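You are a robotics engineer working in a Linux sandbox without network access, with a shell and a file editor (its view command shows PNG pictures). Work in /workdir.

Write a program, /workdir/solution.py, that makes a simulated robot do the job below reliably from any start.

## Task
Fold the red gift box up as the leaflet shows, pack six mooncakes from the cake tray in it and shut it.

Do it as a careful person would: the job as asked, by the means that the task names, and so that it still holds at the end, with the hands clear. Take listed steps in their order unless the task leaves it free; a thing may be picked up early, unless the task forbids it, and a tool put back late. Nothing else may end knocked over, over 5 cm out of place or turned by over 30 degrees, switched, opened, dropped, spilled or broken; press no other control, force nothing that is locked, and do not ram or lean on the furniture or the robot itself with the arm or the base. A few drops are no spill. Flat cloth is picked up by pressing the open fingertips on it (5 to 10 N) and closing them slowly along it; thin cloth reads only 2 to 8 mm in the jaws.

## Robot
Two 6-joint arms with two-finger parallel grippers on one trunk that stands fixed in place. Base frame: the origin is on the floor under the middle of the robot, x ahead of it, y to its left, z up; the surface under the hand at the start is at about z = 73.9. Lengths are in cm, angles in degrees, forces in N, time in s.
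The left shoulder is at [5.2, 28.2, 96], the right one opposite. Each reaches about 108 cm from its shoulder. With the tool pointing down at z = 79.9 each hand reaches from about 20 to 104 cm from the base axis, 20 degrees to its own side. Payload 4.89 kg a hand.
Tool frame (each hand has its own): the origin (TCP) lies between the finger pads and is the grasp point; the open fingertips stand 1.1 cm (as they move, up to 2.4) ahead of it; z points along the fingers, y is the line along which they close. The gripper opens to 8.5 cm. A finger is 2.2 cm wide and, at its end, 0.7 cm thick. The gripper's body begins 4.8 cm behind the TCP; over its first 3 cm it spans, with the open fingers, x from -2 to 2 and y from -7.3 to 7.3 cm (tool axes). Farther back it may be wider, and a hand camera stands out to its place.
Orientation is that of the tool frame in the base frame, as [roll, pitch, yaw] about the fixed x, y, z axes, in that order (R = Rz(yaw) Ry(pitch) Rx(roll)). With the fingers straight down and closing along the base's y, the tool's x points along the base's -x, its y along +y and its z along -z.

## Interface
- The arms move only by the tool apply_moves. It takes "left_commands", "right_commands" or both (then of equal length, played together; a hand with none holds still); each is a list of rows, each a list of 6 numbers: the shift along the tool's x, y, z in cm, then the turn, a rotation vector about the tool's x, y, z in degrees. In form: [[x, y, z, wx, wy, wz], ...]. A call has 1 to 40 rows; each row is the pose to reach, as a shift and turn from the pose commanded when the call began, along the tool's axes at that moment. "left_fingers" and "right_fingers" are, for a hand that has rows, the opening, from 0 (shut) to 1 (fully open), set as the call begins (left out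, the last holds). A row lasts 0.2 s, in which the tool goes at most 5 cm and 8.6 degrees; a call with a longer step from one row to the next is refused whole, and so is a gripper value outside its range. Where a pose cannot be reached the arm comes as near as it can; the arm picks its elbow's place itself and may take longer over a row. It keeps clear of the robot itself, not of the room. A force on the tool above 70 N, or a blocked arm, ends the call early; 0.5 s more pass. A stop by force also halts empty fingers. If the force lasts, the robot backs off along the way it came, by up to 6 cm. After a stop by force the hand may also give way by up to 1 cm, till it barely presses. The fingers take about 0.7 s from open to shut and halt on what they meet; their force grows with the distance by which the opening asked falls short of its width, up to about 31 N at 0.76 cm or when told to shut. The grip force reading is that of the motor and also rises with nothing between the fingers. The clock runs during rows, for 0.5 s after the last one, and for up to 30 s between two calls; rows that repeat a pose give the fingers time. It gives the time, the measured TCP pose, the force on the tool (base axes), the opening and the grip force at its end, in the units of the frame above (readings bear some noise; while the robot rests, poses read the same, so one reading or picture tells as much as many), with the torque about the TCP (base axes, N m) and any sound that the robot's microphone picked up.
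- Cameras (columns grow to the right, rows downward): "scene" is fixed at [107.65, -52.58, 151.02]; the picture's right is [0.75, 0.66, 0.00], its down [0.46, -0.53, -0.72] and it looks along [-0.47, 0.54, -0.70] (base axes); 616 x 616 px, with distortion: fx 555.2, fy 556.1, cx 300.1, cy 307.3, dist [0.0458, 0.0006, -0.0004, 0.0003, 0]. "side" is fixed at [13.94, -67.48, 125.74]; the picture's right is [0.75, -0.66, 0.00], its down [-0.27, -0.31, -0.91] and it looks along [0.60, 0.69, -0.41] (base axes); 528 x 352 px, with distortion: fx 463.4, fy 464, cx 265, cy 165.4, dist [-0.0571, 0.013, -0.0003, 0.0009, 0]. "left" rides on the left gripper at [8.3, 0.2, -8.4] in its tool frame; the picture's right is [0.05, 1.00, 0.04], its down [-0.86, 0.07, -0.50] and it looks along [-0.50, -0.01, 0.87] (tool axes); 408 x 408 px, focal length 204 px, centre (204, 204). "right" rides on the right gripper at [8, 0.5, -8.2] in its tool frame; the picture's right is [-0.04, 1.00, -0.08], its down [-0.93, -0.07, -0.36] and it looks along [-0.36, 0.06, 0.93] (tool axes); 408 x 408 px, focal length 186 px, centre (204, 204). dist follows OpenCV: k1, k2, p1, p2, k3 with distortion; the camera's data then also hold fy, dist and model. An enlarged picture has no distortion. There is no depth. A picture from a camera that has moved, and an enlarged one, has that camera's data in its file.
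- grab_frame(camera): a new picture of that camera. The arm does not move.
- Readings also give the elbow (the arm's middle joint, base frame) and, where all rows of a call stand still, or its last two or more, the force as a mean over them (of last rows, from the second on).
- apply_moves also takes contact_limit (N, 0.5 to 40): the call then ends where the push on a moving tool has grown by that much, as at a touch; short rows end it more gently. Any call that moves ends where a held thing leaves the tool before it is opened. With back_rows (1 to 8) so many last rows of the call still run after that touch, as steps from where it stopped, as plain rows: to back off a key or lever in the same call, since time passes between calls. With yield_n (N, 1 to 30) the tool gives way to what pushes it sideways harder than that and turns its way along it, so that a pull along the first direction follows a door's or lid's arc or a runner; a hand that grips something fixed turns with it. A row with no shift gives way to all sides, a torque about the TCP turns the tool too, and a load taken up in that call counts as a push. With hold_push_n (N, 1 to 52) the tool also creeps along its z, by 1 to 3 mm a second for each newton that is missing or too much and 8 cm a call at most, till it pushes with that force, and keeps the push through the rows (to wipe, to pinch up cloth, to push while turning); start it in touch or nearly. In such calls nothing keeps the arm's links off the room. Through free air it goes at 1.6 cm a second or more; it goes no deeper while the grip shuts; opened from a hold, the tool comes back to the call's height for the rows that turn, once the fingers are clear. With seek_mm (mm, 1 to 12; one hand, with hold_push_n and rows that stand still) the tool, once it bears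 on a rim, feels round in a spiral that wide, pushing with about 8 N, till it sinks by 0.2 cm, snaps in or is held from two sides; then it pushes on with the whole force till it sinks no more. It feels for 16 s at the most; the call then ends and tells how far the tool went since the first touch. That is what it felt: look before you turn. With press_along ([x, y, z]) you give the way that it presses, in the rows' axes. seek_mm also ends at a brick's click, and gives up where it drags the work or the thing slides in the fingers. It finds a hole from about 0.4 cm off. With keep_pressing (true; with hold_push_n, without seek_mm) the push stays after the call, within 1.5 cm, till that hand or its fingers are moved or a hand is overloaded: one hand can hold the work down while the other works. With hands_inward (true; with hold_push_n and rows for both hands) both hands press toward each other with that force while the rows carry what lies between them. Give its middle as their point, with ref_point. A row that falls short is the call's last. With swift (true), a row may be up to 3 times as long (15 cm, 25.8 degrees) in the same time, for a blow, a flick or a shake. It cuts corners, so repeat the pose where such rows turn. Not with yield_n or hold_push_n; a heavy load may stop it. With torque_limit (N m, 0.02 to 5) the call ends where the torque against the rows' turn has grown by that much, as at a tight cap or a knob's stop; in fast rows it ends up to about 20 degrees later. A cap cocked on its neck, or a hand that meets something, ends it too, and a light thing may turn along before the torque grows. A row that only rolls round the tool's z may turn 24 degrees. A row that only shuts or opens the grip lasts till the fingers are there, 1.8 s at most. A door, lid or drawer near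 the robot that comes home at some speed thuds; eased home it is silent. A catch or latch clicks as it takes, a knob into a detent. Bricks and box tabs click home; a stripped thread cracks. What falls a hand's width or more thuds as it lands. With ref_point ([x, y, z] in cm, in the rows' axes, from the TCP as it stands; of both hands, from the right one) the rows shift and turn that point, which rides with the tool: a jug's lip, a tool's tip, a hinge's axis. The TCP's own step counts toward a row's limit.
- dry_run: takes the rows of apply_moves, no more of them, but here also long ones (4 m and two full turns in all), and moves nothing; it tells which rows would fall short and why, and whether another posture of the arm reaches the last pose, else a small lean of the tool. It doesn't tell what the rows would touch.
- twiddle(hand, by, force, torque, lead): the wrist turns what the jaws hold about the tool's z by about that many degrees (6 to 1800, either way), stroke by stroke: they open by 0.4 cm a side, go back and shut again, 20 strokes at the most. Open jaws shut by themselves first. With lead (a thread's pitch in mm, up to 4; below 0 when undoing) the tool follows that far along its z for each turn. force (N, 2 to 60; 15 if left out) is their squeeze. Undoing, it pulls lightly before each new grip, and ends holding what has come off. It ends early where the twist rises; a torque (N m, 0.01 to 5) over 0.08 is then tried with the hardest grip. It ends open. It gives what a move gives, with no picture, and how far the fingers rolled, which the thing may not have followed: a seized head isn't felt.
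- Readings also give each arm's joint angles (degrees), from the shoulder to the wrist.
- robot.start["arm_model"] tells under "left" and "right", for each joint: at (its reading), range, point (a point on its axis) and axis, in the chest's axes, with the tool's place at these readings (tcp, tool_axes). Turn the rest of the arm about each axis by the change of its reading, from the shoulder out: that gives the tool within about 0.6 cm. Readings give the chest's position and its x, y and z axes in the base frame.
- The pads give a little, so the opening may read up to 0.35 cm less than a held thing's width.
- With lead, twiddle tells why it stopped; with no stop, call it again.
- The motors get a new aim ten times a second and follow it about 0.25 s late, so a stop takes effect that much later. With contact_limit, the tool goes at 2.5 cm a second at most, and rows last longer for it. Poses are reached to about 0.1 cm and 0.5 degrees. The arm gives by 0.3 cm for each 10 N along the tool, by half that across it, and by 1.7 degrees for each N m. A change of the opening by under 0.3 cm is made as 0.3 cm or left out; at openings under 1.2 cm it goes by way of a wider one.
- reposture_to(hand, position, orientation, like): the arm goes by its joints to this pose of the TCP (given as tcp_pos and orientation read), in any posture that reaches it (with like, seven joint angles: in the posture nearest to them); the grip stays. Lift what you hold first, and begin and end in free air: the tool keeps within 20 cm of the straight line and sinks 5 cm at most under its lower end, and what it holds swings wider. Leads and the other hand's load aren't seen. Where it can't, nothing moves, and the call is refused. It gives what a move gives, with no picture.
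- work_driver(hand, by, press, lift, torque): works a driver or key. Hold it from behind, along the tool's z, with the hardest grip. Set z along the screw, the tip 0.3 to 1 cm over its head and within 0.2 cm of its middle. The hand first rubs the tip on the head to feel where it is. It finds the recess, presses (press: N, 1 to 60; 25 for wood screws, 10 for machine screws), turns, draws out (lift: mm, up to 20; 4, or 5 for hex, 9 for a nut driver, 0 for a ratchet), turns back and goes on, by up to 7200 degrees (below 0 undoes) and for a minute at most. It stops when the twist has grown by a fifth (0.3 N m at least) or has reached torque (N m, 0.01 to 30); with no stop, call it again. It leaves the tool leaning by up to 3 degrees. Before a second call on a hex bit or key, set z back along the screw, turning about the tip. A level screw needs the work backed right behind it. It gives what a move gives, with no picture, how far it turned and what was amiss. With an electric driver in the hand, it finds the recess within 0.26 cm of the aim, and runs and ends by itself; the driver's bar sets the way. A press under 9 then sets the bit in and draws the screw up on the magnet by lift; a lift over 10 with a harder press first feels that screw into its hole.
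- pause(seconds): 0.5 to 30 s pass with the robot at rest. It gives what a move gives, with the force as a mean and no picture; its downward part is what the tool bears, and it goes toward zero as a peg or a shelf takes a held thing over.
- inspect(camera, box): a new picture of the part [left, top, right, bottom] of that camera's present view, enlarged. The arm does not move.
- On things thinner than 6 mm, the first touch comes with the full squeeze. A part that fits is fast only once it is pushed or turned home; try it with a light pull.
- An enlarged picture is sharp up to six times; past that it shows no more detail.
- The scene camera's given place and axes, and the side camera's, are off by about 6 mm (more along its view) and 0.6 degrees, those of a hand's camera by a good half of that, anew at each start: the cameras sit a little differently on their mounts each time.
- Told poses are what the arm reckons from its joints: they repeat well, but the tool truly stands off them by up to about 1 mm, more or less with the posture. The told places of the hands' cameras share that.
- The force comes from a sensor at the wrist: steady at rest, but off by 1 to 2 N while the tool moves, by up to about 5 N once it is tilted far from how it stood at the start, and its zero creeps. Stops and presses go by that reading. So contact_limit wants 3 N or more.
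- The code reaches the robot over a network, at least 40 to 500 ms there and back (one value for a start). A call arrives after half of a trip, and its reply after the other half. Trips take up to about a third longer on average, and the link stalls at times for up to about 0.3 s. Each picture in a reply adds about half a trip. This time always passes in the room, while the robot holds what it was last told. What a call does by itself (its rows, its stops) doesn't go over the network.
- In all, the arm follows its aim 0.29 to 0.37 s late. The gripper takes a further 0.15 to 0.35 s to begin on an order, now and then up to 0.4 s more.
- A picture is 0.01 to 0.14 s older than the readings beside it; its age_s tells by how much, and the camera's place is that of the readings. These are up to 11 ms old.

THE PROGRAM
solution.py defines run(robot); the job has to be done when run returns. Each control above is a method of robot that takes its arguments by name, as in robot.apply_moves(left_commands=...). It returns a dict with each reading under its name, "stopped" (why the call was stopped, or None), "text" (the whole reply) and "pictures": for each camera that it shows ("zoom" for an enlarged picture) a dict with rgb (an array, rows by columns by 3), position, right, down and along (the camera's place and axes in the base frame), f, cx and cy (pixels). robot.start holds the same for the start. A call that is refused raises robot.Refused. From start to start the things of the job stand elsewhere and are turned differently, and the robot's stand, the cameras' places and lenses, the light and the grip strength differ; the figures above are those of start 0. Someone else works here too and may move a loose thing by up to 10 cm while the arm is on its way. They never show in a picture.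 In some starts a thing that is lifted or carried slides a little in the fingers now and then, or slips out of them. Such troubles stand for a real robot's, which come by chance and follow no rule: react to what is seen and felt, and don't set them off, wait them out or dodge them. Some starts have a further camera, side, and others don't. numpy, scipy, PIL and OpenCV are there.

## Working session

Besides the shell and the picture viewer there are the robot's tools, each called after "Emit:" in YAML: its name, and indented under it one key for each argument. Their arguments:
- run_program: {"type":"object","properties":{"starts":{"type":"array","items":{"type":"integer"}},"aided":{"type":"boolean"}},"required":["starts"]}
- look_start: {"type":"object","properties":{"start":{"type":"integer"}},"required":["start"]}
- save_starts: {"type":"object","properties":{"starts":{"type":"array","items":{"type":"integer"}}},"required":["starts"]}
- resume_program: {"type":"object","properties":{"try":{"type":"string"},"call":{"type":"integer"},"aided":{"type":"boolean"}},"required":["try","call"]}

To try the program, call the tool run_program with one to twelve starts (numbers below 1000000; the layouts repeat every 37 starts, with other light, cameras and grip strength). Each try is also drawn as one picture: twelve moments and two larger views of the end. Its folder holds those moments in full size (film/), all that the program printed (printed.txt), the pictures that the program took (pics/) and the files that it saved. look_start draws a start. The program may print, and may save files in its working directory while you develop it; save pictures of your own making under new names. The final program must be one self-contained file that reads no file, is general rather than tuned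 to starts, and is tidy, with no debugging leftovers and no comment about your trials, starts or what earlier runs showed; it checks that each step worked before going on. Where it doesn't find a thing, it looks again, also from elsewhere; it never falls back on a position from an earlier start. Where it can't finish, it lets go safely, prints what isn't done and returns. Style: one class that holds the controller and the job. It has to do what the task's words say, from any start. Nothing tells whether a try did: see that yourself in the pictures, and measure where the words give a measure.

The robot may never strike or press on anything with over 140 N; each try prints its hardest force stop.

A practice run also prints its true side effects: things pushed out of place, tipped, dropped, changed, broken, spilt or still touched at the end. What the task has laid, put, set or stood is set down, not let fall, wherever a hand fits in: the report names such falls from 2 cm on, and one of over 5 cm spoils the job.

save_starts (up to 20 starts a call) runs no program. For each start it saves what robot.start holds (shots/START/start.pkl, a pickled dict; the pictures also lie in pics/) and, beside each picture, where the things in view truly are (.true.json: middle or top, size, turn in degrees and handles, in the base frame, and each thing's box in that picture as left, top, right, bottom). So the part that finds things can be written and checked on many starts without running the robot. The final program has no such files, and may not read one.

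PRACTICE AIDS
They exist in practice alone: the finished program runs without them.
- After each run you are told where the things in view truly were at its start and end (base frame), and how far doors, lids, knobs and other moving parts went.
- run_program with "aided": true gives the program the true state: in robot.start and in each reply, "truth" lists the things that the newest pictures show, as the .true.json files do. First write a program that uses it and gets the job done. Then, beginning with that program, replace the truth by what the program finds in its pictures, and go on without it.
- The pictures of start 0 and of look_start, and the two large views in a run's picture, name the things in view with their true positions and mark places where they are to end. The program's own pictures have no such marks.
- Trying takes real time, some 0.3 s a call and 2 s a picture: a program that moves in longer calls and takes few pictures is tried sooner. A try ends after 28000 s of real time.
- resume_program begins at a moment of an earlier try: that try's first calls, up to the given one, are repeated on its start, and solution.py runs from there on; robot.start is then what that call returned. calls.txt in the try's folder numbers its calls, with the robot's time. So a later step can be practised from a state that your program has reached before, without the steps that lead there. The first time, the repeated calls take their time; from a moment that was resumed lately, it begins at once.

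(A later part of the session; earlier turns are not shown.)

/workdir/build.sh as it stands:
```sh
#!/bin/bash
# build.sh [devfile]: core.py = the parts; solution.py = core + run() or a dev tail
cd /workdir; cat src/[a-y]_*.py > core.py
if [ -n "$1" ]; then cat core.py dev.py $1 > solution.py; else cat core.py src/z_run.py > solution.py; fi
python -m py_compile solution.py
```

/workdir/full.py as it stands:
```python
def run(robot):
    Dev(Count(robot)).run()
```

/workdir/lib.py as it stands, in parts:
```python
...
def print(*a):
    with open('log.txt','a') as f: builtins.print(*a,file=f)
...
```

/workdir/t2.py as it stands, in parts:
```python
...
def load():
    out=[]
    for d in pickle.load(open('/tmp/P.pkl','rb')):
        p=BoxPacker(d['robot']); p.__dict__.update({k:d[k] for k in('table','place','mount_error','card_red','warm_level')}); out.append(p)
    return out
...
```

```bash
cd /workdir && ./build.sh full.py && cat t35.py && cat src/d_room.py && ls runs/058_start1068/pics | head -50
```

```text
from rv import *
T=Try.__new__(Try); d='/workdir/runs/053_start35'; V=many(d+'/views.pkl')
fs=sorted(glob.glob(d+'/pics/*.png'),key=lambda f:int(os.path.basename(f).split('_')[0]))
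V0=[v for v in V if v[0]==0]; V1=[v for v in V if v[0]>0]; fs1=fs[len(fs)-len(V1):]
rgb=lambda f:np.array(Image.open(f).convert('RGB'))
class R: pass
r=R(); r.start={**V0[0][3],'pictures':{v[1]:{**v[2],'rgb':rgb(f'{d}/pics/000_{v[1]}.png')} for v in V0}}
p=BoxPacker(r); p.table=74.33
views=[]
for v,f in list(zip(V1,fs1))[:8]:
    p.reading=v[3]; w=p.view(v[1],{**v[2],'rgb':rgb(f)}); w['rgb']=rgb(f); views.append(w)
p.place=np.array([65.5,11.4,10.8]); p.learn_colours(views,p.place)
place,_,err,counts=p.fit_box(views,p.place,True); p.mount_error=err; print(place,counts.tolist(),p.card_red,p.warm_level)
ims=[]
for w in views[6:]:
    S=3; im=cv2.resize(w['rgb'],None,fx=S,fy=S); op=cv2.resize(w['open'],None,fx=S,fy=S)
    cv2.drawContours(im,cv2.findContours(1-op,cv2.RETR_LIST,cv2.CHAIN_APPROX_NONE)[0],-1,(0,255,255),1)
    m=cv2.resize(p.silhouette(w,place,p.angles),None,fx=S,fy=S); cv2.drawContours(im,cv2.findContours(m,cv2.RETR_LIST,cv2.CHAIN_APPROX_NONE)[0],-1,(255,255,255),1)
    o,fl,e,n,sc,k=p.match_outline(w,place,p.angles,0.4)
    for q in e: cv2.circle(im,tuple(int(x) for x in (q+.5)*S),3,(0,255,0),-1)
    ims.append(im[350:1250,250:1200])
mont(ims,2,760)

    # ---------------------------------------------------------------- seeing the cakes and the table

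    def cake_outline(self, view, cakes, diameter, height):
        """Points round each cake (x, y, height of its foot): on its top's far rim and its rounded foot's near rim."""
        ring = cakes[..., None, :] + COMPASS * diameter / 2
        far = (cakes - view["pose"][:3, 3]) @ COMPASS.T > -diameter / 2
        return ring + Z * (self.table + np.where(far[..., None], height, 0.6))

    def spot_cakes(self, views, middle, radius, foot=TRAY):
        """Rough places of cakes, the clearest first: where edges run along a cake's outline in the views."""
        cell = 0.25
        grids = [self.level_grid(middle, radius + 3, cell, height) for height in (foot, foot + self.cake_size[1])]
        total = count = warm = 0
        for view in views:
            fields = []
            for grid in grids:
                pixels = self.project(view, grid)
                tones = [sample(tone, pixels, 0) for tone in view["tones"]]
                slopes = [dx + 1j * dy for dx, dy in (np.gradient(cv2.GaussianBlur(tone, (0, 0), 0.8), cell) for tone in tones)]
                seen = ndimage.minimum_filter(sample(view["open"], pixels, 0) > 0.99, 5)
                strength = sum(abs(slope) ** 2 for slope in slopes) + 0.08
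                fields.append((sum(slope ** 2 for slope in slopes) / strength * seen, seen))
            warm = warm + np.sign(tones[0] - self.warm_level[view["camera"]]) * seen
            for way in COMPASS[::2]:
                far = (grids[0] - view["pose"][:3, 3]) @ way > -self.cake_size[0] / 2
                shift = -np.round(way[:2] * self.cake_size[0] / 2 / cell).astype(int)
                edge, seen = (np.where(far, np.roll(top, shift, (0, 1)), np.roll(low, shift, (0, 1)))
                              for low, top in zip(*fields))
                total, count = total + (edge / complex(*way[:2]) ** 2).real, count + seen
        score = total / (count + 4) * (ndimage.minimum_filter(warm, 7) > 0)
        peaks = (score == ndimage.maximum_filter(score, 23)) & (score > 0.33)
        return list((grids[0][peaks] - Z * self.table)[np.argsort(-score[peaks])])

    def measure_cakes(self, views, cakes, resize=False):
        """Exact places of cakes from the sharpest edges near their outlines; with `resize`, their size too."""
        steps = np.arange(-0.8, 0.81, 0.05)
        cakes, size = np.array(cakes), self.cake_size.copy()
        for spread in (0.5, 0.3, 0.25):
            rows, offsets = [], []
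            for view in views:
                ring = self.cake_outline(view, cakes, *size)
                pixels = self.project(view, ring[:, :, None] + steps[:, None] * COMPASS[:, None])
                slope = np.linalg.norm([ndimage.gaussian_filter1d(sample(tone, pixels, 0), 1.5, order=1, mode="nearest")
                                        for tone in view["tones"]], axis=0)
                best = np.argmax(slope * np.exp(-(steps / spread) ** 4 / 8), -1)
                good = (sample(view["open"], pixels, 0).min(-1) > 0.99) & (slope.max(-1) > 0.0125)
                rays = ring - view["pose"][:3, 3]
                lean = np.sum(rays * COMPASS, -1) / -rays[..., 2]
                for cake, way in zip(*np.nonzero(good)):
                    by_shift = np.outer(np.arange(len(cakes)) == cake, COMPASS[way, :2])
                    rows.append(np.append(by_shift, [0.5, max(lean[cake, way], 0)]))
                    offsets.append(steps[best[cake, way]])
            prior = np.diag([0.3] * 2 * len(cakes) + [0.5 if resize else 5] * 2)
            rows, offsets = np.vstack([*rows, prior]), np.append(offsets, np.zeros(len(prior)))
            change = np.zeros(len(prior))
            for _ in range(8):
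                weight = 1 / np.hypot(1, (offsets - rows @ change) / 0.1)
                change = np.linalg.lstsq(rows * weight[:, None], offsets * weight, rcond=None)[0]
            cakes[:, :2] += change[:-2].reshape(-1, 2)
            size += change[-2:]
        if resize:
            self.cake_size = size
        return list(cakes)

    def chart_table(self, views):
        """Finds the table's edge next to the robot, the cakes, and the room that tray and leaflet take up."""
        grid = self.level_grid(self.place, 75, 1, 0)
        votes = []
        for view in views:
            warmth, seen = self.lay_out(view, view["tones"][0], grid)
            votes.append(np.sign(warmth - self.warm_level[view["camera"]]) * seen)
        close = [vote for vote, view in zip(votes, views) if view["camera"] in HANDS]
        top = np.where(np.min(close, 0) < 0, -1, np.max(close, 0))
        near = np.hypot(*(grid[..., :2] - self.place[:2]).T).T < 50
        bins, edges = np.arange(-50, 10, 0.25), []
        for yaw in np.arange(-35, 35.1, 0.5):
            inward = np.array([cos(yaw), sin(yaw)])
            profile = np.histogram((grid[near][:, :2] - self.place[:2]) @ inward, bins, weights=top[near])[0]
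            rise = np.convolve(profile, np.repeat([1, -1], 40), "valid")
            edges.append((rise.max(), *inward, self.place[:2] @ inward + bins[rise.argmax() + 40]))
        self.table_edge = np.array(max(edges)[1:])

        cakes = self.spot_cakes(views, self.place[:2] - [0, 20], 55)
        cakes = [cake for cake in cakes if self.inland(cake) > 1 and not self.in_box(cake)]
        cakes = [cake for cake in cakes if np.linalg.norm(cake - np.median(cakes[:5], 0)) < 22][:CAKES]
        self.tray = np.mean(cakes, 0)[:2] if cakes else self.beside_box("right", 0, 35)
        to_cakes = np.min([np.linalg.norm(grid[..., :2] - cake[:2], axis=-1) for cake in cakes] or [np.inf], 0)
        solid = ndimage.grey_closing((np.sum(votes, 0) <= 0) | (to_cakes < 3), 7) & (self.inland(grid) > 2)
        tall = solid & (self.inland(grid) > 20) & (to_cakes > 9)
        run = np.cumsum(tall, 0)
        run -= np.maximum.accumulate(run * ~tall, 0)
        heights = np.where(solid, np.clip(3 * run, 3, 27), -1)
        self.room = grid[0, 0], ndimage.distance_transform_edt(np.arange(40) > heights[..., None]) - 0.5

    def inland(self, points):
        """How far points lie behind the table's edge."""
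        return points[..., :2] @ self.table_edge[:2] - self.table_edge[2]

    def elbow_room(self, points):
        """How far points are from the tray, the leaflet and all that is not known to be bare table."""
        corner, distances = self.room
        return ndimage.map_coordinates(distances, np.moveaxis(points - corner, -1, 0), order=1, mode="nearest")
000_left.json
000_left.png
000_right.json
000_right.png
000_scene.json
000_scene.png
000_side.json
000_side.png
008_left.json
008_left.png
009_right.json
009_right.png
011_left.json
011_left.png
012_right.json
012_right.png
015_left.json
015_left.png
016_right.json
016_right.png
017_scene.json
017_scene.png
019_scene.json
019_scene.png
027_left.json
027_left.png
028_right.json
028_right.png
030_left.json
030_left.png
031_right.json
031_right.png
034_left.json
034_left.png
035_right.json
035_right.png
036_scene.json
036_scene.png
038_scene.json
038_scene.png
046_left.json
046_left.png
047_right.json
047_right.png
049_left.json
049_left.png
050_right.json
050_right.png
053_left.json
053_left.png
```

Emit:
run_program:
  starts: [1068]
  aided: true

```text
start 1068: the program ran to its end; ended at 1146 s after 679 calls; force stops 0; side effects: none; picture: runs/059_start1068/film.png
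truly, at the start (base frame, cm): red gift box middle [84.7, 20.2, 74.5], turned 35.0 degrees; mooncake middle [87.9, -17.0, 76.1], turned -22.0 degrees; red gift box inside top [84.6, 20.3, 74.6], turned 35.0 degrees; mooncake middle [84.6, -31.5, 76.1], turned -179.0 degrees; mooncake middle [92.3, -21.7, 76.1], turned 20.0 degrees; mooncake middle [79.0, -27.5, 76.1], turned 8.0 degrees; mooncake middle [88.4, -26.8, 76.1], turned -15.0 degrees; mooncake middle [82.8, -23.1, 76.1], turned 78.0 degrees; red gift box left back ear middle [69.1, 21.1, 74.5], turned to 0.0 degrees (shut 90.0, open 0.0); red gift box left side middle [74.7, 13.2, 74.5], turned to -0.0 degrees (shut 90.0, open 0.0); red gift box left lid wing middle [64.2, 29.7, 74.5], turned to 0.0 degrees (shut 90.0, open 0.0); red gift box left front ear middle [80.4, 5.1, 74.5], turned to -0.0 degrees (shut 90.0, open 0.0); red gift box back wall middle [79.0, 28.2, 74.5], turned to -0.0 degrees (shut 90.0, open 0.0); red gift box lid middle [73.6, 35.9, 74.5], turned to -0.0 degrees (shut 90.0, open 0.0); cake tray middle [85.3, -24.0, 75.0], turned 138.0 degrees; red gift box front wall middle [90.3, 12.1, 74.5], turned to -0.0 degrees (shut 90.0, open 0.0)
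truly, at the end (base frame, cm): red gift box middle [74.8, 7.9, 74.5], turned 6.0 degrees; mooncake middle [80.1, 10.9, 75.9], turned -47.0 degrees; red gift box inside top [74.7, 8.0, 74.6], turned 6.0 degrees; mooncake middle [80.4, 5.8, 75.9], turned 39.0 degrees; mooncake middle [74.4, 10.3, 75.9], turned 27.0 degrees; mooncake middle [75.1, 5.3, 75.9], turned 14.0 degrees; mooncake middle [69.1, 9.9, 75.9], turned -9.0 degrees; mooncake middle [69.8, 4.6, 75.9], turned -174.0 degrees; red gift box left back ear middle [67.3, 14.2, 77.1], turned to 91.0 degrees (shut 90.0, open 0.0); red gift box left front ear middle [68.8, 0.3, 77.1], turned to 89.6 degrees (shut 90.0, open 0.0); red gift box back wall middle [74.0, 15.2, 77.1], turned to 87.7 degrees (shut 90.0, open 0.0); cake tray middle [85.3, -24.0, 75.0], turned 138.0 degrees; red gift box wall top middle [75.4, 1.0, 79.7], turned to 88.9 degrees (shut 90.0, open 0.0); red gift box left lid wing middle [65.6, 7.2, 77.9], turned to 90.9 degrees (shut 90.0, open 0.0); red gift box left side middle [65.2, 7.0, 77.1], turned to 89.3 degrees (shut 90.0, open 0.0); red gift box front wall middle [75.5, 0.7, 77.1], turned to 89.5 degrees (shut 90.0, open 0.0)
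truly, parts that move: red gift box left back ear turns from 90 (shut) to 0 (open) degrees: 0 at the start, -38.8 to 170.7 on the way, 91 at the end; red gift box left side turns from 90 (shut) to 0 (open) degrees: -0 at the start, -0 to 154.4 on the way, 89.3 at the end; red gift box left lid wing turns from 90 (shut) to 0 (open) degrees: 0 at the start, -0.1 to 172 on the way, 90.9 at the end; red gift box left front ear turns from 90 (shut) to 0 (open) degrees: -0 at the start, -38.8 to 172 on the way, 89.6 at the end; red gift box back wall turns from 90 (shut) to 0 (open) degrees: -0 at the start, -0.1 to 90.5 on the way, 87.7 at the end; red gift box lid turns from 90 (shut) to 0 (open) degrees: -0 at the start, -0.4 to 90.7 on the way, 90.7 at the end; red gift box front wall turns from 90 (shut) to 0 (open) degrees: -0 at the start, -0 to 90.1 on the way, 89.5 at the end; red gift box right side turns from 90 (shut) to 0 (open) degrees: 0 at the start, 0 to 154.3 on the way, 89.3 at the end
The box is folded, packed with six mooncakes and shut.
```

```bash
cd /workdir && cut -c1-220 runs/059_start1068/log.txt | head -120
```

```text
   calib [84.44 20.33 35.48] [[140, 145], [74, 75], [181, 185], [185, 196]]
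   STOP 2 stopped in row 10 (left hand): the force on the tool changed by as much as was asked; the commanded pose now lies on the row's lin
   calib [84.75 20.   35.37] [[123, 123], [69, 75], [158, 158], [149, 156], [152, 152], [85, 140], [110, 113], [151, 156]]
   calib [84.61 20.21 35.17] [[153, 153], [135, 135], [152, 157]]
   STOP 18 stopped in row 11 (left hand): the force on the tool changed by as much as was asked; the commanded pose now lies on the row's lin
   calib [84.75 20.   35.36] [[124, 124], [68, 73], [158, 158], [149, 154], [151, 151], [82, 140], [109, 113], [153, 156]]
   calib [84.63 20.2  35.18] [[151, 151], [136, 136], [154, 157]]
   STOP 34 stopped in row 12 (left hand): the force on the tool changed by as much as was asked; the commanded pose now lies on the row's lin
   calib [84.73 20.02 35.36] [[124, 124], [68, 73], [158, 158], [150, 154], [154, 154], [92, 139], [108, 114], [154, 157]]
   spot 48 7
chart 74.49 [ 1.    0.04 64.03] [ 87.33 -24.23] {'scene': array([ 0.57,  0.34, -0.72, -0.09, -0.24, -0.15]), 'right': array([-0.1 ,  0.09, -1.13,  0.25,  0.26,  0.27]), 'left': array([-0.24, -0.77,  0.68, -0.56, -0.21, -
== choose call 48 t 72.9
   slide [84.73 20.02 35.36] -> [81.73 18.02 35.36] left 0 False
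   look 52 [84.72 20.06 35.29] err [ 0.02 -0.14  0.29] 99/102 78/79 134/134 
   look 61 [81.87 18.   34.09] err [-0.03 -0.1   0.09] 125/125 81/81 122/122 
   near side [('r', [0.0, -0.0, -0.0]), ('l', [-30.0, -0.0, 15.0])] [1.01]
   look 65 [81.96 17.88 34.08] err [ 0.06 -0.22  0.08] 77/89 119/124 92/100 
   look 77 [82.1  17.97 33.79] err [ 0.1  -0.23 -0.21] 97/105 131/133 100/107 ns=81/82 nfe=-24/-24 nbe=-22/-25
== choose call 77 t 121.1
   far side [('l', [0.0, -0.0, -0.0]), ('r', [15.0, -0.0, -35.0])] [0.5]
   look 81 [82.07 17.99 33.77] err [ 0.07 -0.21 -0.23] 72/72 132/132 130/130 ns=76/82 nfe=-24/-24 nbe=-22/-25
   look 93 [82.02 17.98 34.  ] err [ 0.02 -0.22  0.  ] 95/95 139/139 136/136 ns=76/82 nfe=-23/-24 nbe=-22/-25 fs=83/83 ffe=-28/-27 fbe=-26/-27
== choose call 93 t 151.5
   near front ear [('r', [90.0, -0.0, -10.0]), ('l', [-90.0, -0.0, 22.0])] [1.35]
   look 97 [82.08 18.11 34.39] err [ 0.08 -0.09  0.39] 92/100 71/88 82/82 ns=81/82 nfe=-24/-24 nbe=-25/-25 fs=83 ffe=-27 fbe=-30
   look 109 [82.17 18.25 34.99] err [ 0.07 -0.05  0.99] 90/97 72/96 72/73 ns=81/82 nfe=94/93 nbe=-24/-25 fs=81 ffe=-24 fbe=-33
== choose call 109 t 176.0
   near back ear [('l', [-90.0, -0.0, 10.0]), ('r', [90.0, -0.0, -22.0])] [1.35]
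   look 113 [82.3  18.11 34.91] err [ 0.2  -0.19  0.91] 81/87 98/111 59/72 ns=83/82 nbe=-22/-25 fs=81 ffe=-25 fbe=-28
   look 125 [82.16 18.37 35.43] err [ 0.16 -0.03  0.43] 91/94 89/102 68/68 ns=80/81 nbe=91/92 fs=82 ffe=-24 fbe=-28
== choose call 125 t 198.7
   slide [82.16 18.37 35.43] -> [74.66  8.37  5.43] left 2.8 False
   look 129 [82.13 18.25 35.18] err [ 0.13 -0.15  0.18] 88/94 54/69 118/127 ns=80/81 fs=81/82 ffe=-26 fbe=-28
   look 138 [74.75  8.47  5.66] err [ 0.05 -0.13 -0.34] 74/83 81/81 77/78 ns=80/81 fs=81/82 ffe=-27 fbe=-25
   far front ear [('r', [90.0, -0.0, -30.0]), ('l', [-90.0, -0.0, 15.0])] [0.68]
   look 142 [74.81  8.44  5.71] err [ 0.11 -0.16 -0.29] 86/105 114/128 172/179 ns=79 fs=82/82 ffe=-25/-25 fbe=-21/-25
   look 154 [74.9   8.48  5.67] err [ 0.1  -0.22  0.67] 73/92 139/154 127/131 ns=84 fs=83/82 ffe=91/92 fbe=-22/-25
== choose call 154 t 246.0
   far back ear [('l', [-90.0, -0.0, 10.0]), ('r', [90.0, -0.0, -22.0])] [1.35]
   look 158 [74.87  8.5   5.57] err [ 0.07 -0.2   0.57] 94/102 96/99 115/119 ns=81 fs=81/82 fbe=-22/-25
   look 170 [74.97  8.53  5.69] err [ 0.07 -0.17 -0.31] 103/113 90/91 101/104 ns=80 fs=82/81 fbe=93/93
== choose call 170 t 268.6
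   front wall [('r', [90.0, -0.0, -0.0]), ('l', [0.0, -0.0, 15.0])] [2.]
   look 174 [74.96  8.51  5.67] err [ 0.06 -0.19 -0.33] 97/97 62/64 85/89 ns=79/81 fs=80/81
   look 185 [75.05  8.46  5.46] err [ 0.05 -0.24  0.46] 103/103 51/60 83/87 fw=40/38 ns=80/81 fs=81/81
== choose call 185 t 298.6
   inner wall [('r', [0.0, -0.0, -35.0]), ('l', [-90.0, -0.0, 20.0])] [2.]
   look 189 [75.03  8.47  5.5 ] err [ 0.03 -0.23  0.5 ] 76/87 149/153 175/181 fw=40/38 ns=79 fs=82/81
   STOP 199 stopped in row 5 (right hand): the held thing left the tool; the commanded pose is now the measured one
    205 heard: click, click
   look 212 [74.33  8.33  4.93] err [-0.17 -0.07 -0.07] 59/59 158/158 62/63 fw=88/90 wt=94/90 iw=91/89 ns=89/89 fs=89/89
== choose call 212 t 346.6
   near wing [('l', [0.0, -0.0, -0.0]), ('r', [30.0, -15.0, -30.0])] [1.77]
   look 216 [74.6   8.24  5.61] err [ 0.1  -0.16  0.61] 128/130 70/70 103/105 
   look 228 [74.71  8.27  5.45] err [ 0.11 -0.13  0.45] 134/136 73/73 111/111 nwg=89/91
== choose call 228 t 379.3
   far wing [('l', [0.0, -0.0, -0.0]), ('r', [0.0, -0.0, -35.0])] [0.99]
   look 232 [74.71  8.27  5.62] err [ 0.11 -0.13  0.62] 65/66 61/61 97/97 
   look 244 [74.75  8.32  5.81] err [ 0.15 -0.18  0.81] 75/75 62/62 92/93 fwg=91/91
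== choose call 244 t 412.1
   flap [('l', [-90.0, -0.0, -0.0]), ('r', [0.0, -0.0, -15.0])] [1.2]
   look 248 [74.73  8.33  5.71] err [ 0.13 -0.17  0.71] 57/57 102/110 127/128 
   look 260 [74.8   8.2   5.77] err [ 0.1  -0.2   0.77] 78/80 103/110 127/127 f=81/83
== choose call 260 t 442.3
   back wall [('l', [0.0, -0.0, 25.0]), ('r', [0.0, -13.0, -0.0])] [1.79]
   look 264 [74.95  8.2   5.83] err [ 0.25 -0.2   0.83] 256/278 132/140 41/42 f=82/83
   look 276 [74.9   8.03  5.95] err [ 0.2  -0.17 -0.05] 136/138 129/137 36/36 bw=29 f=50/50
== choose call 276 t 470.5
   lid [('l', [-90.0, -0.0, 35.0]), ('r', [90.0, -0.0, -35.0])] [2.]
   spot 281 7
   cakes [[-0.04, 0.05], [-0.09, -0.13], [0.03, 0.08], [0.21, -0.02], [0.1, -0.07], [-0.02, -0.14]] [4.78 1.71] [4.7, 4.7, 2.5]
   spot 283 3
   cakes [[0.1, 0.07]] [4.78 1.71] [4.7, 4.7, 2.5]
   spot 285 3
   cakes [[0.1, 0.17]] [4.78 1.71] [4.7, 4.7, 2.5]
   grip right 4.59 1.6 lean 0
   look 329 [74.88  8.01  5.77] err [ 0.18 -0.19 -0.23] 134/150 74/82 112/112 bw=28/29
== choose call 329 t 558.8
   lid [('l', [-90.0, -0.0, 35.0]), ('r', [90.0, -0.0, -35.0])] [2.]
   spot 331 2
   cakes [[0.12, -0.02]] [4.78 1.71] [4.7, 4.7, 2.5]
   spot 333 2
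   cakes [[0.24, -0.03]] [4.78 1.71] [4.7, 4.7, 2.5]
   grip right 4.52 1.7 lean 0
   look 381 [74.87  8.09  5.71] err [ 0.17 -0.11 -0.29] 142/152 63/83 85/86 bw=28/29
== choose call 381 t 645.6
   lid [('l', [-90.0, -0.0, 35.0]), ('r', [90.0, -0.0, -35.0])] [2.]
   spot 383 2
   cakes [[0.2, -0.05]] [4.78 1.71] [4.7, 4.7, 2.5]
   spot 385 2
   cakes [[0.27, 0.14]] [4.78 1.71] [4.7, 4.7, 2.5]
   grip right 4.59 2.4 lean 0
   look 433 [74.86  7.99  5.74] err [ 0.16 -0.21 -0.26] 104/111 111/112 121/121 bw=28/29
== choose call 433 t 732.5
   lid [('l', [-90.0, -0.0, 35.0]), ('r', [90.0, -0.0, -35.0])] [2.]
   spot 435 2
   cakes [[0.03, -0.18]] [4.78 1.71] [4.7, 4.7, 2.5]
   spot 437 2
   cakes [[0.1, -0.18]] [4.78 1.71] [4.7, 4.7, 2.5]
   grip right 4.59 2.0 lean 0
   look 481 [74.83  8.09  5.63] err [ 0.13 -0.11 -0.37] 109/119 68/95 111/111 bw=28
== choose call 481 t 811.8
   lid [('l', [-90.0, -0.0, 35.0]), ('r', [90.0, -0.0, -35.0])] [2.]
   spot 483 2
   cakes [[0.2, 0.08]] [4.78 1.71] [4.7, 4.7, 2.5]
   spot 485 1
   SLIP? cake gone 485
== choose call 485 t 820.0
   lid [('l', [-90.0, -0.0, 35.0]), ('r', [90.0, -0.0, -35.0])] [2.]
   spot 490 2
   cakes [[-0.04, -0.01], [-0.05, -0.14]] [4.78 1.71] [4.7, 4.7, 2.5]
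   spot 492 1
   cakes [[0.05, 0.01]] [4.78 1.71] [4.7, 4.7, 2.5]
   spot 494 1
   cakes [[0.13, 0.09]] [4.78 1.71] [4.7, 4.7, 2.5]
   grip right 4.62 2.3 lean 0
   SLIP
   look 543 [74.79  8.06  5.83] err [ 0.09 -0.14 -0.17] 140/146 147/165 126/127 bw=28
   spot 543 4
   count: empty 2 astray []
```

```bash
cd /workdir && cp final_v3.py solution.py && sed -e "s#053_start35#059_start1068#" -e "s/p.table=74.33/p.table=74.49/" -e "s/\[65.5,11.4,10.8\]/[84.44,20.33,35.48]/" -e "s/views\[6:\]/[views[5],views[3]]/" -e "s/im\[350:1250,250:1200\]/im/" t35.py > t36.py && python t36.py && cut -c1-200 runs/059_start1068/log.txt | tail -n +121 | head -70
```

```text
[84.75 20.   35.37] [[123, 123], [70, 76], [158, 158], [149, 156], [152, 152], [85, 140], [110, 113], [151, 156]] {'right': (np.float32(0.116200656), np.float32(0.39419103)), 'left': (np.float32(0.14482726), np.float32(0.40343517)), 'scene': (np.float32(0.16616516), np.float32(0.43455744))} {'right': np.float32(0.36797574), 'left': np.float32(0.3775985), 'scene': np.float32(0.41970602)}
== choose call 543 t 916.8
   lid [('l', [-90.0, -0.0, 35.0]), ('r', [90.0, -0.0, -35.0])] [2.]
   spot 548 4
   cakes [[-0.02, 0.08], [-0.03, -0.12]] [4.78 1.71] [4.7, 4.7, 2.5]
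   spot 550 1
   cakes [[0.1, 0.02]] [4.78 1.71] [4.7, 4.7, 2.5]
   spot 552 1
   cakes [[0.22, 0.09]] [4.78 1.71] [4.7, 4.7, 2.5]
   STOP 588 stopped in row 3 (right hand): the held thing left the tool; the commanded pose is now the measured one
   grip right 4.62 2.0 lean 0
   look 599 [74.82  7.98  5.91] err [ 0.12 -0.22 -0.09] 104/111 129/140 89/89 bw=28/29
== choose call 599 t 1006.6
   lid [('l', [-90.0, -0.0, 35.0]), ('r', [90.0, -0.0, -35.0])] [2.]
   spot 601 1
   cakes [[-0.08, 0.02]] [4.78 1.71] [4.7, 4.7, 2.5]
   spot 603 1
   cakes [[-0.0, -0.08]] [4.78 1.71] [4.7, 4.7, 2.5]
   grip right 4.49 1.7 lean 0
   look 660 [74.8   8.07  5.86] err [ 0.1  -0.13 -0.14] 133/142 150/163 126/126 bw=28
   spot 660 6
   count: empty 0 astray []
== choose call 660 t 1108.1
   lid [('l', [-90.0, -0.0, 35.0]), ('r', [90.0, -0.0, -35.0])] [2.]
   look 664 [74.87  8.06  6.05] err [ 0.17 -0.14  0.05] 104/137 120/126 162/162 bw=29
   look 678 [74.85  7.9   5.77] err [ 0.05  0.   -0.23] 159/185 199/201 119/119 bw=88/88 l=90/91 f=92/89
```

View /workdir/v/m.png

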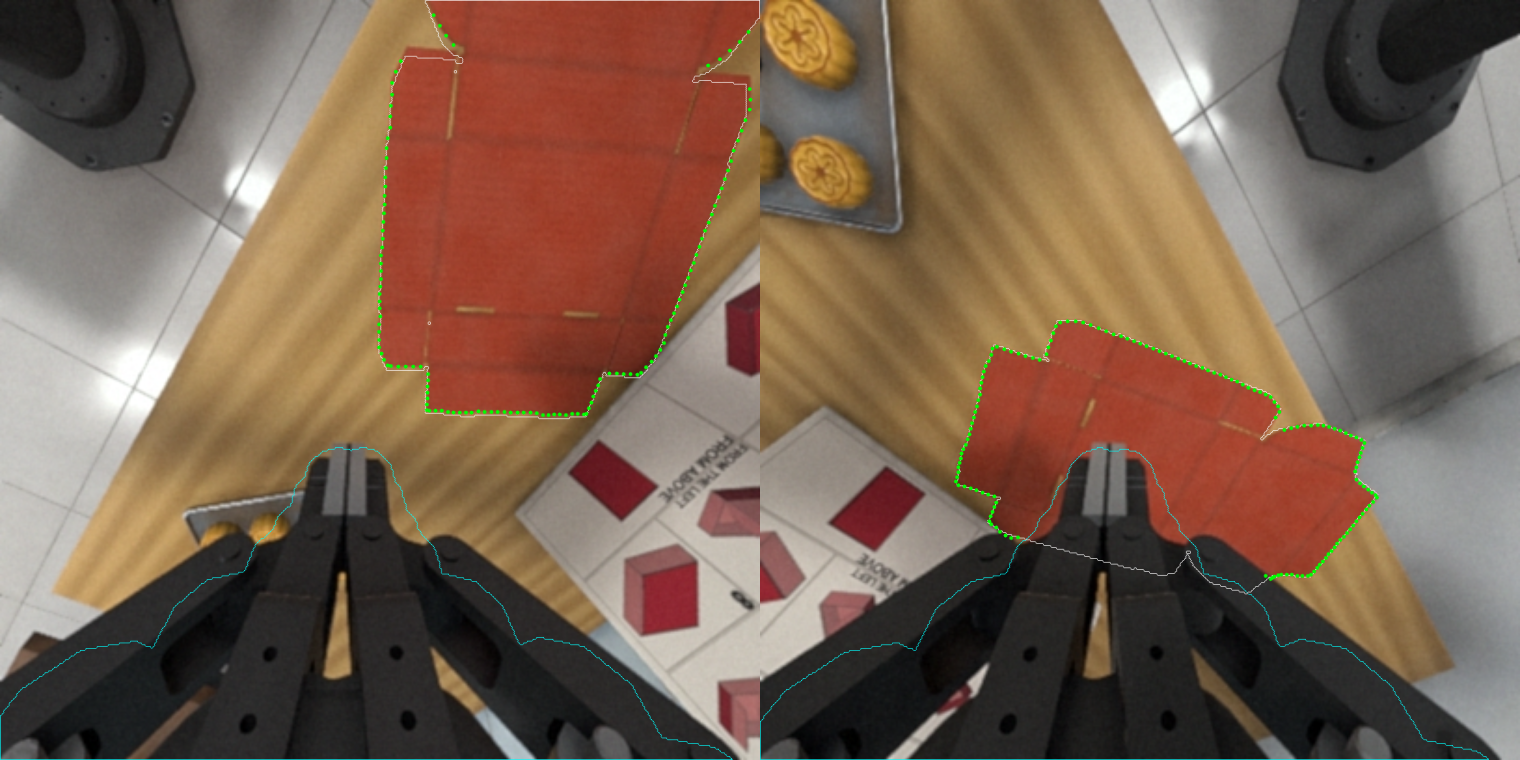

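```bash
cd /workdir && cat runs/059_start1068/pics/000_right.json; echo; cat runs/059_start1068/pics/000_left.json; echo; ls runs/059_start1068/pics | head -30 | tr '\n' ' '; python - <<'E'
import glob,json,collections
c=collections.Counter()
for f in sorted(glob.glob('/workdir/runs/05[2-8]_*/pics/000_*.json')):
    if 'true' in f: continue
    j=json.load(open(f)); c[(f.split('_')[-1], j.get('model'), len(j.get('dist') or []))]+=1
print(c)
E
cat rv.py; sed -n 1,275p src/a_head.py
```

```text
{"position": [50.87, -36.21, 110.76], "right": [-0.0593, 0.9973, 0.0434], "down": [0.9145, 0.0369, 0.4027], "along": [0.4001, 0.0637, -0.9142], "f": 195.5, "cx": 204.0, "cy": 204.0, "age_s": 0.041}
{"position": [54.72, 12.33, 113.26], "right": [-0.0474, 0.9957, -0.0798], "down": [0.8721, 0.0802, 0.4826], "along": [0.487, -0.0468, -0.8722], "f": 170.0, "cx": 204.0, "cy": 204.0, "age_s": 0.04}
000_left.json 000_left.png 000_right.json 000_right.png 000_scene.json 000_scene.png 000_side.json 000_side.png 008_left.json 008_left.png 009_right.json 009_right.png 011_left.json 011_left.png 012_right.json 012_right.png 015_left.json 015_left.png 016_right.json 016_right.png 017_scene.json 017_scene.png 019_scene.json 019_scene.png 027_left.json 027_left.png 028_right.json 028_right.png 030_left.json 030_left.png Counter({('left.json', None, 0): 50, ('right.json', None, 0): 50, ('scene.json', 'radial', 5): 50, ('side.json', 'radial', 5): 50})
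# rebuilds the program's state and views from a try's folder
import sys,glob,pickle,os; sys.path.insert(0,'/workdir')
from core import *
from PIL import Image
np.set_printoptions(precision=2,suppress=True,linewidth=200)
def many(f):
    out=[]
    with open(f,'rb') as h:
        while True:
            try: out.append(pickle.load(h))
            except EOFError: return out
class Try:
    def __init__(s,run):
        s.d='/workdir/runs/'+run; V=[v for v in many(s.d+'/views.pkl')]
        fs=sorted((f for f in glob.glob(s.d+'/pics/*.png')),key=lambda f:int(os.path.basename(f).split('_')[0]))
        V=[v for v in V if v[0]>0]; fs=fs[len(fs)-len(V):]
        s.V={v[0]:(*v,f) for v,f in zip(V,fs)}
        s.cks=sorted(int(f.split('ck_')[1][:-4]) for f in glob.glob(s.d+'/ck_*'))
    def state(s,n):
        n=max([c for c in s.cks if c<=n] or s.cks[:1]); p=BoxPacker.__new__(BoxPacker); p.__dict__.update(pickle.load(open(f'{s.d}/ck_{n}.pkl','rb')))
        p.room,p.overviews=pickle.load(open(s.d+'/room.pkl','rb')); p.ways={}; p.setbacks=0; p.packer=getattr(p,'packer','right'); return p
    def rgb(s,n): return np.array(Image.open(s.V[n][4]).convert('RGB'))
    def view(s,p,n):
        _,cam,pic,reading,f=s.V[n]; p.reading=reading; v=p.view(cam,{**pic,'rgb':s.rgb(n)}); v['rgb']=s.rgb(n); return v
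def mont(ims,cols=4,S=400):
    o=[]
    for im in ims:
        k=S/max(im.shape[:2]); im=cv2.resize(im,None,fx=k,fy=k,interpolation=cv2.INTER_AREA if k<1 else cv2.INTER_LINEAR); z=np.zeros((S,S,3),np.uint8); z[:im.shape[0],:im.shape[1]]=im[:S,:S]; o.append(z)
    while len(o)%cols: o.append(o[0]*0)
    Image.fromarray(np.vstack([np.hstack(o[i:i+cols]) for i in range(0,len(o),cols)])).save('/workdir/v/m.png')
"""Folds the red gift box as its leaflet shows, packs six mooncakes in it and shuts it.

Lengths are in cm, angles in degrees and forces in N. The box frame has its origin on the table
under the middle of the box's floor, with y toward the lid and z up.
"""
import contextlib
import itertools
import re
from collections import namedtuple

import cv2
import numpy as np
from scipy import ndimage, optimize
from scipy.spatial.distance import cdist
from scipy.spatial.transform import Rotation

X, Y, Z = np.eye(3)
HANDS = ("left", "right")
OTHER = {"left": "right", "right": "left"}
OUTWARD = {"left": 1, "right": -1}
SHOULDERS = {hand: np.array([6, 42 * OUTWARD[hand], 96.0]) for hand in HANDS}  # where the arms swing about
CARD = 0.15  # thickness of the card
WALL = 5.2  # height of the box's walls
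FRONT = 10.67  # from the front wall's crease to the inner wall's cut edge
LID = 13.77  # from the lid's hinge to the flap's
BRIM = 4.47  # depth of the wings and of the flap
TRAY = 0.4  # height of the tray's bottom over the table
HOVER = 11  # height of a TCP that is clear of the box's walls
SLOTS = [np.array([x, y, CARD]) for x in (5.4, 0, -5.4) for y in (2.8, -2.6)]
CAKES = len(SLOTS)
CAKE_LEANS = (0, 12, 20)  # of a hand that holds a cake; it reaches farther as it leans
COMPASS = np.array([[np.cos(angle), np.sin(angle), 0] for angle in np.arange(48) * np.pi / 24])

# The leaflet's pictures in turn: the creases of each, with the angles that they spring back to.
STAGES = [{"near side": 82, "far side": 82},
          {"near front ear": 92, "far front ear": 92, "near back ear": 92, "far back ear": 92},
          {"front wall": 42}, {"inner wall": 90}, {"near wing": 91, "far wing": 91, "flap": 86},
          {"back wall": 30}, {"lid": 90}]

# The creases that stay square once the inner wall's tabs have locked.
LOCKED = {"front wall", "wall top", "inner wall", "near front ear", "far front ear", "near side", "far side"}

# Orders in which the left and the right hand pass their start (0), their rest (1) and their goal (2).
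ROUTES = ["02 02", "022 002", "002 022", "0112 0022", "0022 0112", "012 012", "0122 0112", "0112 0122"]

# A hand's share in a step: its opening, and poses in the box frame that it takes, from the first on.
Part = namedtuple("Part", "hand opening poses")


def mirrored(half):
    return half + [(-x, y) for x, y in reversed(half)]


def cut_blank():
    """Panel name -> (parent, a point of its crease, its way out from the crease, flat outline)."""
    panels = {
        "floor": (None, (0, 0), (0, 1), mirrored([(9.6, -7.2), (9.6, 7.2)])),
        "front wall": ("floor", (0, -7.2), (0, -1), mirrored([(9.73, -7.2), (9.73, -12.4)])),
        "wall top": ("front wall", (0, -12.4), (0, -1), mirrored([(9.4, -12.4), (9.4, -12.9)])),
        "inner wall": ("wall top", (0, -12.9), (0, -1), mirrored(
            [(9.4, -12.9), (9.1, -17.87), (7, -17.87), (7, -18.08), (3.7, -18.08), (3.7, -17.87)])),
        "back wall": ("floor", (0, 7.2), (0, 1), mirrored([(9.73, 7.2), (9.73, 12.4)])),
        "lid": ("back wall", (0, 12.4), (0, 1), mirrored([(9.3, 12.4), (9.3, 26.17)])),
        "flap": ("lid", (0, 26.17), (0, 1), mirrored([(8.8, 26.17), (7.65, 30.64)])),
    }
    wing = [(9.3, 12.85), (10, 13), (10.8, 13.5), (11.4, 14.1), (13.77, 17.87), (13.77, 23.95), (9.3, 25.7)]
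    for end, sx in (("near", -1), ("far", 1)):
        side = [(9.6, -6.95), (14.8, -6.95), (14.8, 6.95), (9.6, 6.95)]
        panels[f"{end} side"] = ("floor", (sx * 9.6, 0), (sx, 0), np.multiply(side, (sx, 1)))
        panels[f"{end} wing"] = ("lid", (sx * 9.3, 20.5), (sx, 0), np.multiply(wing, (sx, 1)))
        for corner, sy, far in (("front", -1, 12.9), ("back", 1, 12.57)):
            ear = [(9.8, 6.95), (14.66, 6.95), (14.66, far - 2), (13.67, far), (9.8, far)]
            panels[f"{end} {corner} ear"] = (f"{end} side", (sx * 9.6, sy * 6.95), (0, sy), np.multiply(ear, (sx, sy)))
    return {name: (parent, np.append(hinge, CARD / 2), np.append(out, 0.0), np.insert(np.array(outline, float), 2, CARD / 2, 1))
            for name, (parent, hinge, out, outline) in panels.items()}


PANELS = cut_blank()


def cos(angle):
    return np.cos(np.radians(angle))


def sin(angle):
    return np.sin(np.radians(angle))


def unit(vectors):
    return vectors / (np.linalg.norm(vectors, axis=-1, keepdims=True) + 1e-9)


def turn(vector):
    """The matrix of a rotation vector."""
    return cv2.Rodrigues(np.radians(np.asarray(vector, float)))[0]


def pose(position, rotation=np.eye(3)):
    matrix = np.eye(4)
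    matrix[:3, :3], matrix[:3, 3] = rotation, position
    return matrix


def carry(matrix, points):
    return np.asarray(points) @ matrix[:3, :3].T + matrix[:3, 3]


def attitude(yaw=0, lean=(0, 0)):
    """Fingers down, the camera toward -x at yaw 0, and the wrist leaning toward (x, y) by that much."""
    return turn([-lean[1], lean[0], 0]) @ turn(yaw * Z) @ np.diag([-1.0, 1, -1])


def attitude_of(tcp):
    """(yaw, lean x, lean y) of a hand's pose."""
    back = -tcp[:3, 2]
    lean = unit(back[:2]) * np.degrees(np.arctan2(np.hypot(*back[:2]), back[2]))
    ahead = -turn([lean[1], -lean[0], 0]) @ tcp[:3, 0]
    return np.array([np.degrees(np.arctan2(ahead[1], ahead[0])), *lean])


def finger_length(opening):
    """How far the fingertips stand ahead of the TCP."""
    return np.interp(opening, [0, 2, 4, 6, 7.5, 8.5], [2.4, 2.38, 2.22, 1.9, 1.5, 1.1])


def fingertip(point, rotation, opening=0):
    """The TCP pose that puts the middle of the fingertips at a point."""
    return pose(point, rotation) @ pose(-finger_length(opening) * Z)


def gap(a, b):
    """Distance and angle between two poses."""
    trace = np.sum(a[:3, :3] * b[:3, :3])
    return np.linalg.norm(a[:3, 3] - b[:3, 3]), np.degrees(np.arccos(np.clip((trace - 1) / 2, -1, 1)))


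def blend(a, b, share):
    """A pose between two others; the yaw never passes through 180 degrees, where the wrist ends."""
    yaw, *lean = attitude_of(a) * (1 - share) + attitude_of(b) * share
    return pose(a[:3, 3] * (1 - share) + b[:3, 3] * share, attitude(yaw, lean))


def subdivide(paths, step, swing=7.5):
    """Cuts the hands' equally long paths into common rows, without their first poses."""
    rows = {hand: [] for hand in paths}
    for legs in zip(*(zip(path, path[1:]) for path in paths.values())):
        size = max(max(gap(a, b)[0] / step, np.linalg.norm(attitude_of(a) - attitude_of(b)) / swing) for a, b in legs)
        count = max(1, int(np.ceil(size - 1e-6)))
        for hand, (a, b) in zip(paths, legs):
            rows[hand] += [blend(a, b, (k + 1) / count) for k in range(count)]
    return rows


def fold(angles):
    """Panel name -> the motion that takes it from the flat blank to its place in the box frame."""
    frames = {None: np.eye(4)}
    for name, (parent, hinge, out, _) in PANELS.items():
        rotation = turn(angles[name] * np.array([out[1], -out[0], 0]))
        frames[name] = frames[parent] @ pose(hinge - rotation @ hinge, rotation)
    return frames


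def rim_points(outline, spacing):
    """Points along a polygon's sides, and the sides' directions there."""
    points, ways = [], []
    for a, b in zip(outline, np.roll(outline, -1, 0)):
        count = int(np.linalg.norm(b - a) / spacing + 0.3)
        points += [a + (b - a) * (k + 0.5) / count for k in range(count)]
        ways += [unit(b - a)] * count
    return np.array(points), np.array(ways)


RIMS = {name: rim_points(panel[3], 0.7) for name, panel in PANELS.items()}


def sample(image, pixels, outside=np.nan):
    """An image's values at (column, row) places."""
    return ndimage.map_coordinates(image, [pixels[..., 1], pixels[..., 0]], output=float, order=1, cval=outside)


def shade(image, hull, value=1):
    """Fills a polygon that is given in fractions of pixels."""
    cv2.fillPoly(image, [np.round(np.clip(hull, -4000, 4000) * 16).astype(np.int32)], value, shift=4)


def pressing(spot, yaw, lean):
    """The shut hand just touching the card at a spot."""
    rotation = attitude(yaw, lean)
    return fingertip([*spot, CARD + np.abs(rotation[2, :2]) @ [0.85, 0.3]], rotation)


def on_side(sx, y, lean, height=2.6):
    """The hand astride a side wall that sags outward, and then holding it upright; it leans along the wall."""
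    return [fingertip([sx * x, y, height], attitude(-90 * np.sign(y), (0, lean))) for x in (10.1, 9.6)]


def on_front(lean, height=2.4):
    """The hand astride the front wall, leaning along it."""
    return fingertip([0, -6.95, height], attitude(0, (lean, 0)))


def hooking(name, out, up):
    """The upright hand with its narrow face so far out from a crease that lies on the table."""
    _, hinge, way, _ = PANELS[name]
    return fingertip(hinge * [1, 1, 0] + way * (out + 1.1) + Z * up, attitude(-90 * way[1]))


def overbending(name, depth, angle):
    """The hand on the back of a panel, pressing it over to an angle."""
    radius = depth - np.interp(angle, [90, 130], [1.4, 0.7])
    return hooking(name, radius * cos(angle) + 0.08 * sin(angle), radius * sin(angle) + 0.08 * (1 - cos(angle)))


def at_ear(name, inward, outward, lean):
    """The hand near an ear's crease, so far in from the side wall and out along it."""
    _, hinge, way, _ = PANELS[name]
    point = [hinge[0] - np.sign(hinge[0]) * inward, hinge[1] + way[1] * outward, 1.6]
    return fingertip(point, attitude(-90 * way[1], (0, lean)))


def rolling(y, z, lean, tilt, aside):
    """The hand with its jaws across the front wall and tilted out from it, with their middle so far aside of a point."""
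    return fingertip([0, y, z + abs(sin(lean))], attitude(0, (lean, -tilt))) @ pose(aside * Y)


def clamping():
    """The hand astride the near half of the double front wall, leaning away from its far half."""
    return pose(-4 * X) @ rolling(-7.3, 0.8, -24, 0, 0.4)


def on_ridge(height):
    """The shut hand over the far end of the double front wall."""
    return fingertip([8, -6.85, height], attitude(-90, (0, 15)))


def on_flap(angle):
    """The hand that pinches the flap while the back wall and the lid stand at an angle."""
    tilt = min(0.9 * angle - 25, 8)
    point = [0, 7.2 + (WALL + LID) * cos(angle) - 2 * sin(tilt), (WALL + LID) * sin(angle) + 2 * cos(tilt)]
    return fingertip(point, attitude(0, (0, -tilt)))


def poking(hand, y, z, beyond=0):
    """The shut hand leaning to its own side, with the leading edge of its tips at a point or beyond it."""
    side = OUTWARD[hand]
    return fingertip([0, y, z], attitude(-90 * side, (0, 35 * side))) @ pose([1.1, 0, beyond])


def under_lid(angle, radius=WALL + LID + 0.08):
    """The left hand under the lid's end while the back wall and the lid stand at an angle."""
    return poking("left", 7.2 + radius * cos(angle), radius * sin(angle), np.interp(angle, [0, 30, 60], [0, 0.2, 1.5]))


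def on_lid(angle, radius=None):
    """The left hand on the lid while that leans by an angle from the upright back wall."""
    radius = radius or np.interp(angle, [0, 45, 70, 90], [4.5, 6.5, 9, 10])
    short = 2.2 * np.tan(np.radians(max(0, angle - 55)))
    return poking("left", 7.2 - radius * sin(angle), WALL + CARD + radius * cos(angle), -short)


def tucking(lid, flap, radius=3):
    """The right hand on the flap while the lid leans by an angle and the flap stands out from plumb by another."""
    return poking("right", 7.12 - LID * sin(lid) - radius * sin(flap), WALL + LID * cos(lid) - radius * cos(flap))


def on_cake(foot, yaw, lean):
    """The hand round the cake that stands on a point, with level jaws and leaning toward its camera."""
    return fingertip(foot + 0.95 * Z, attitude(yaw, (-lean * cos(yaw), -lean * sin(yaw))), 4.4)


def slot_yaw(slot):
    """The yaw that puts the fingers between a slot's neighbours and lets the hand lean away from its wall."""
    return 45 * np.sign(slot[1])
```

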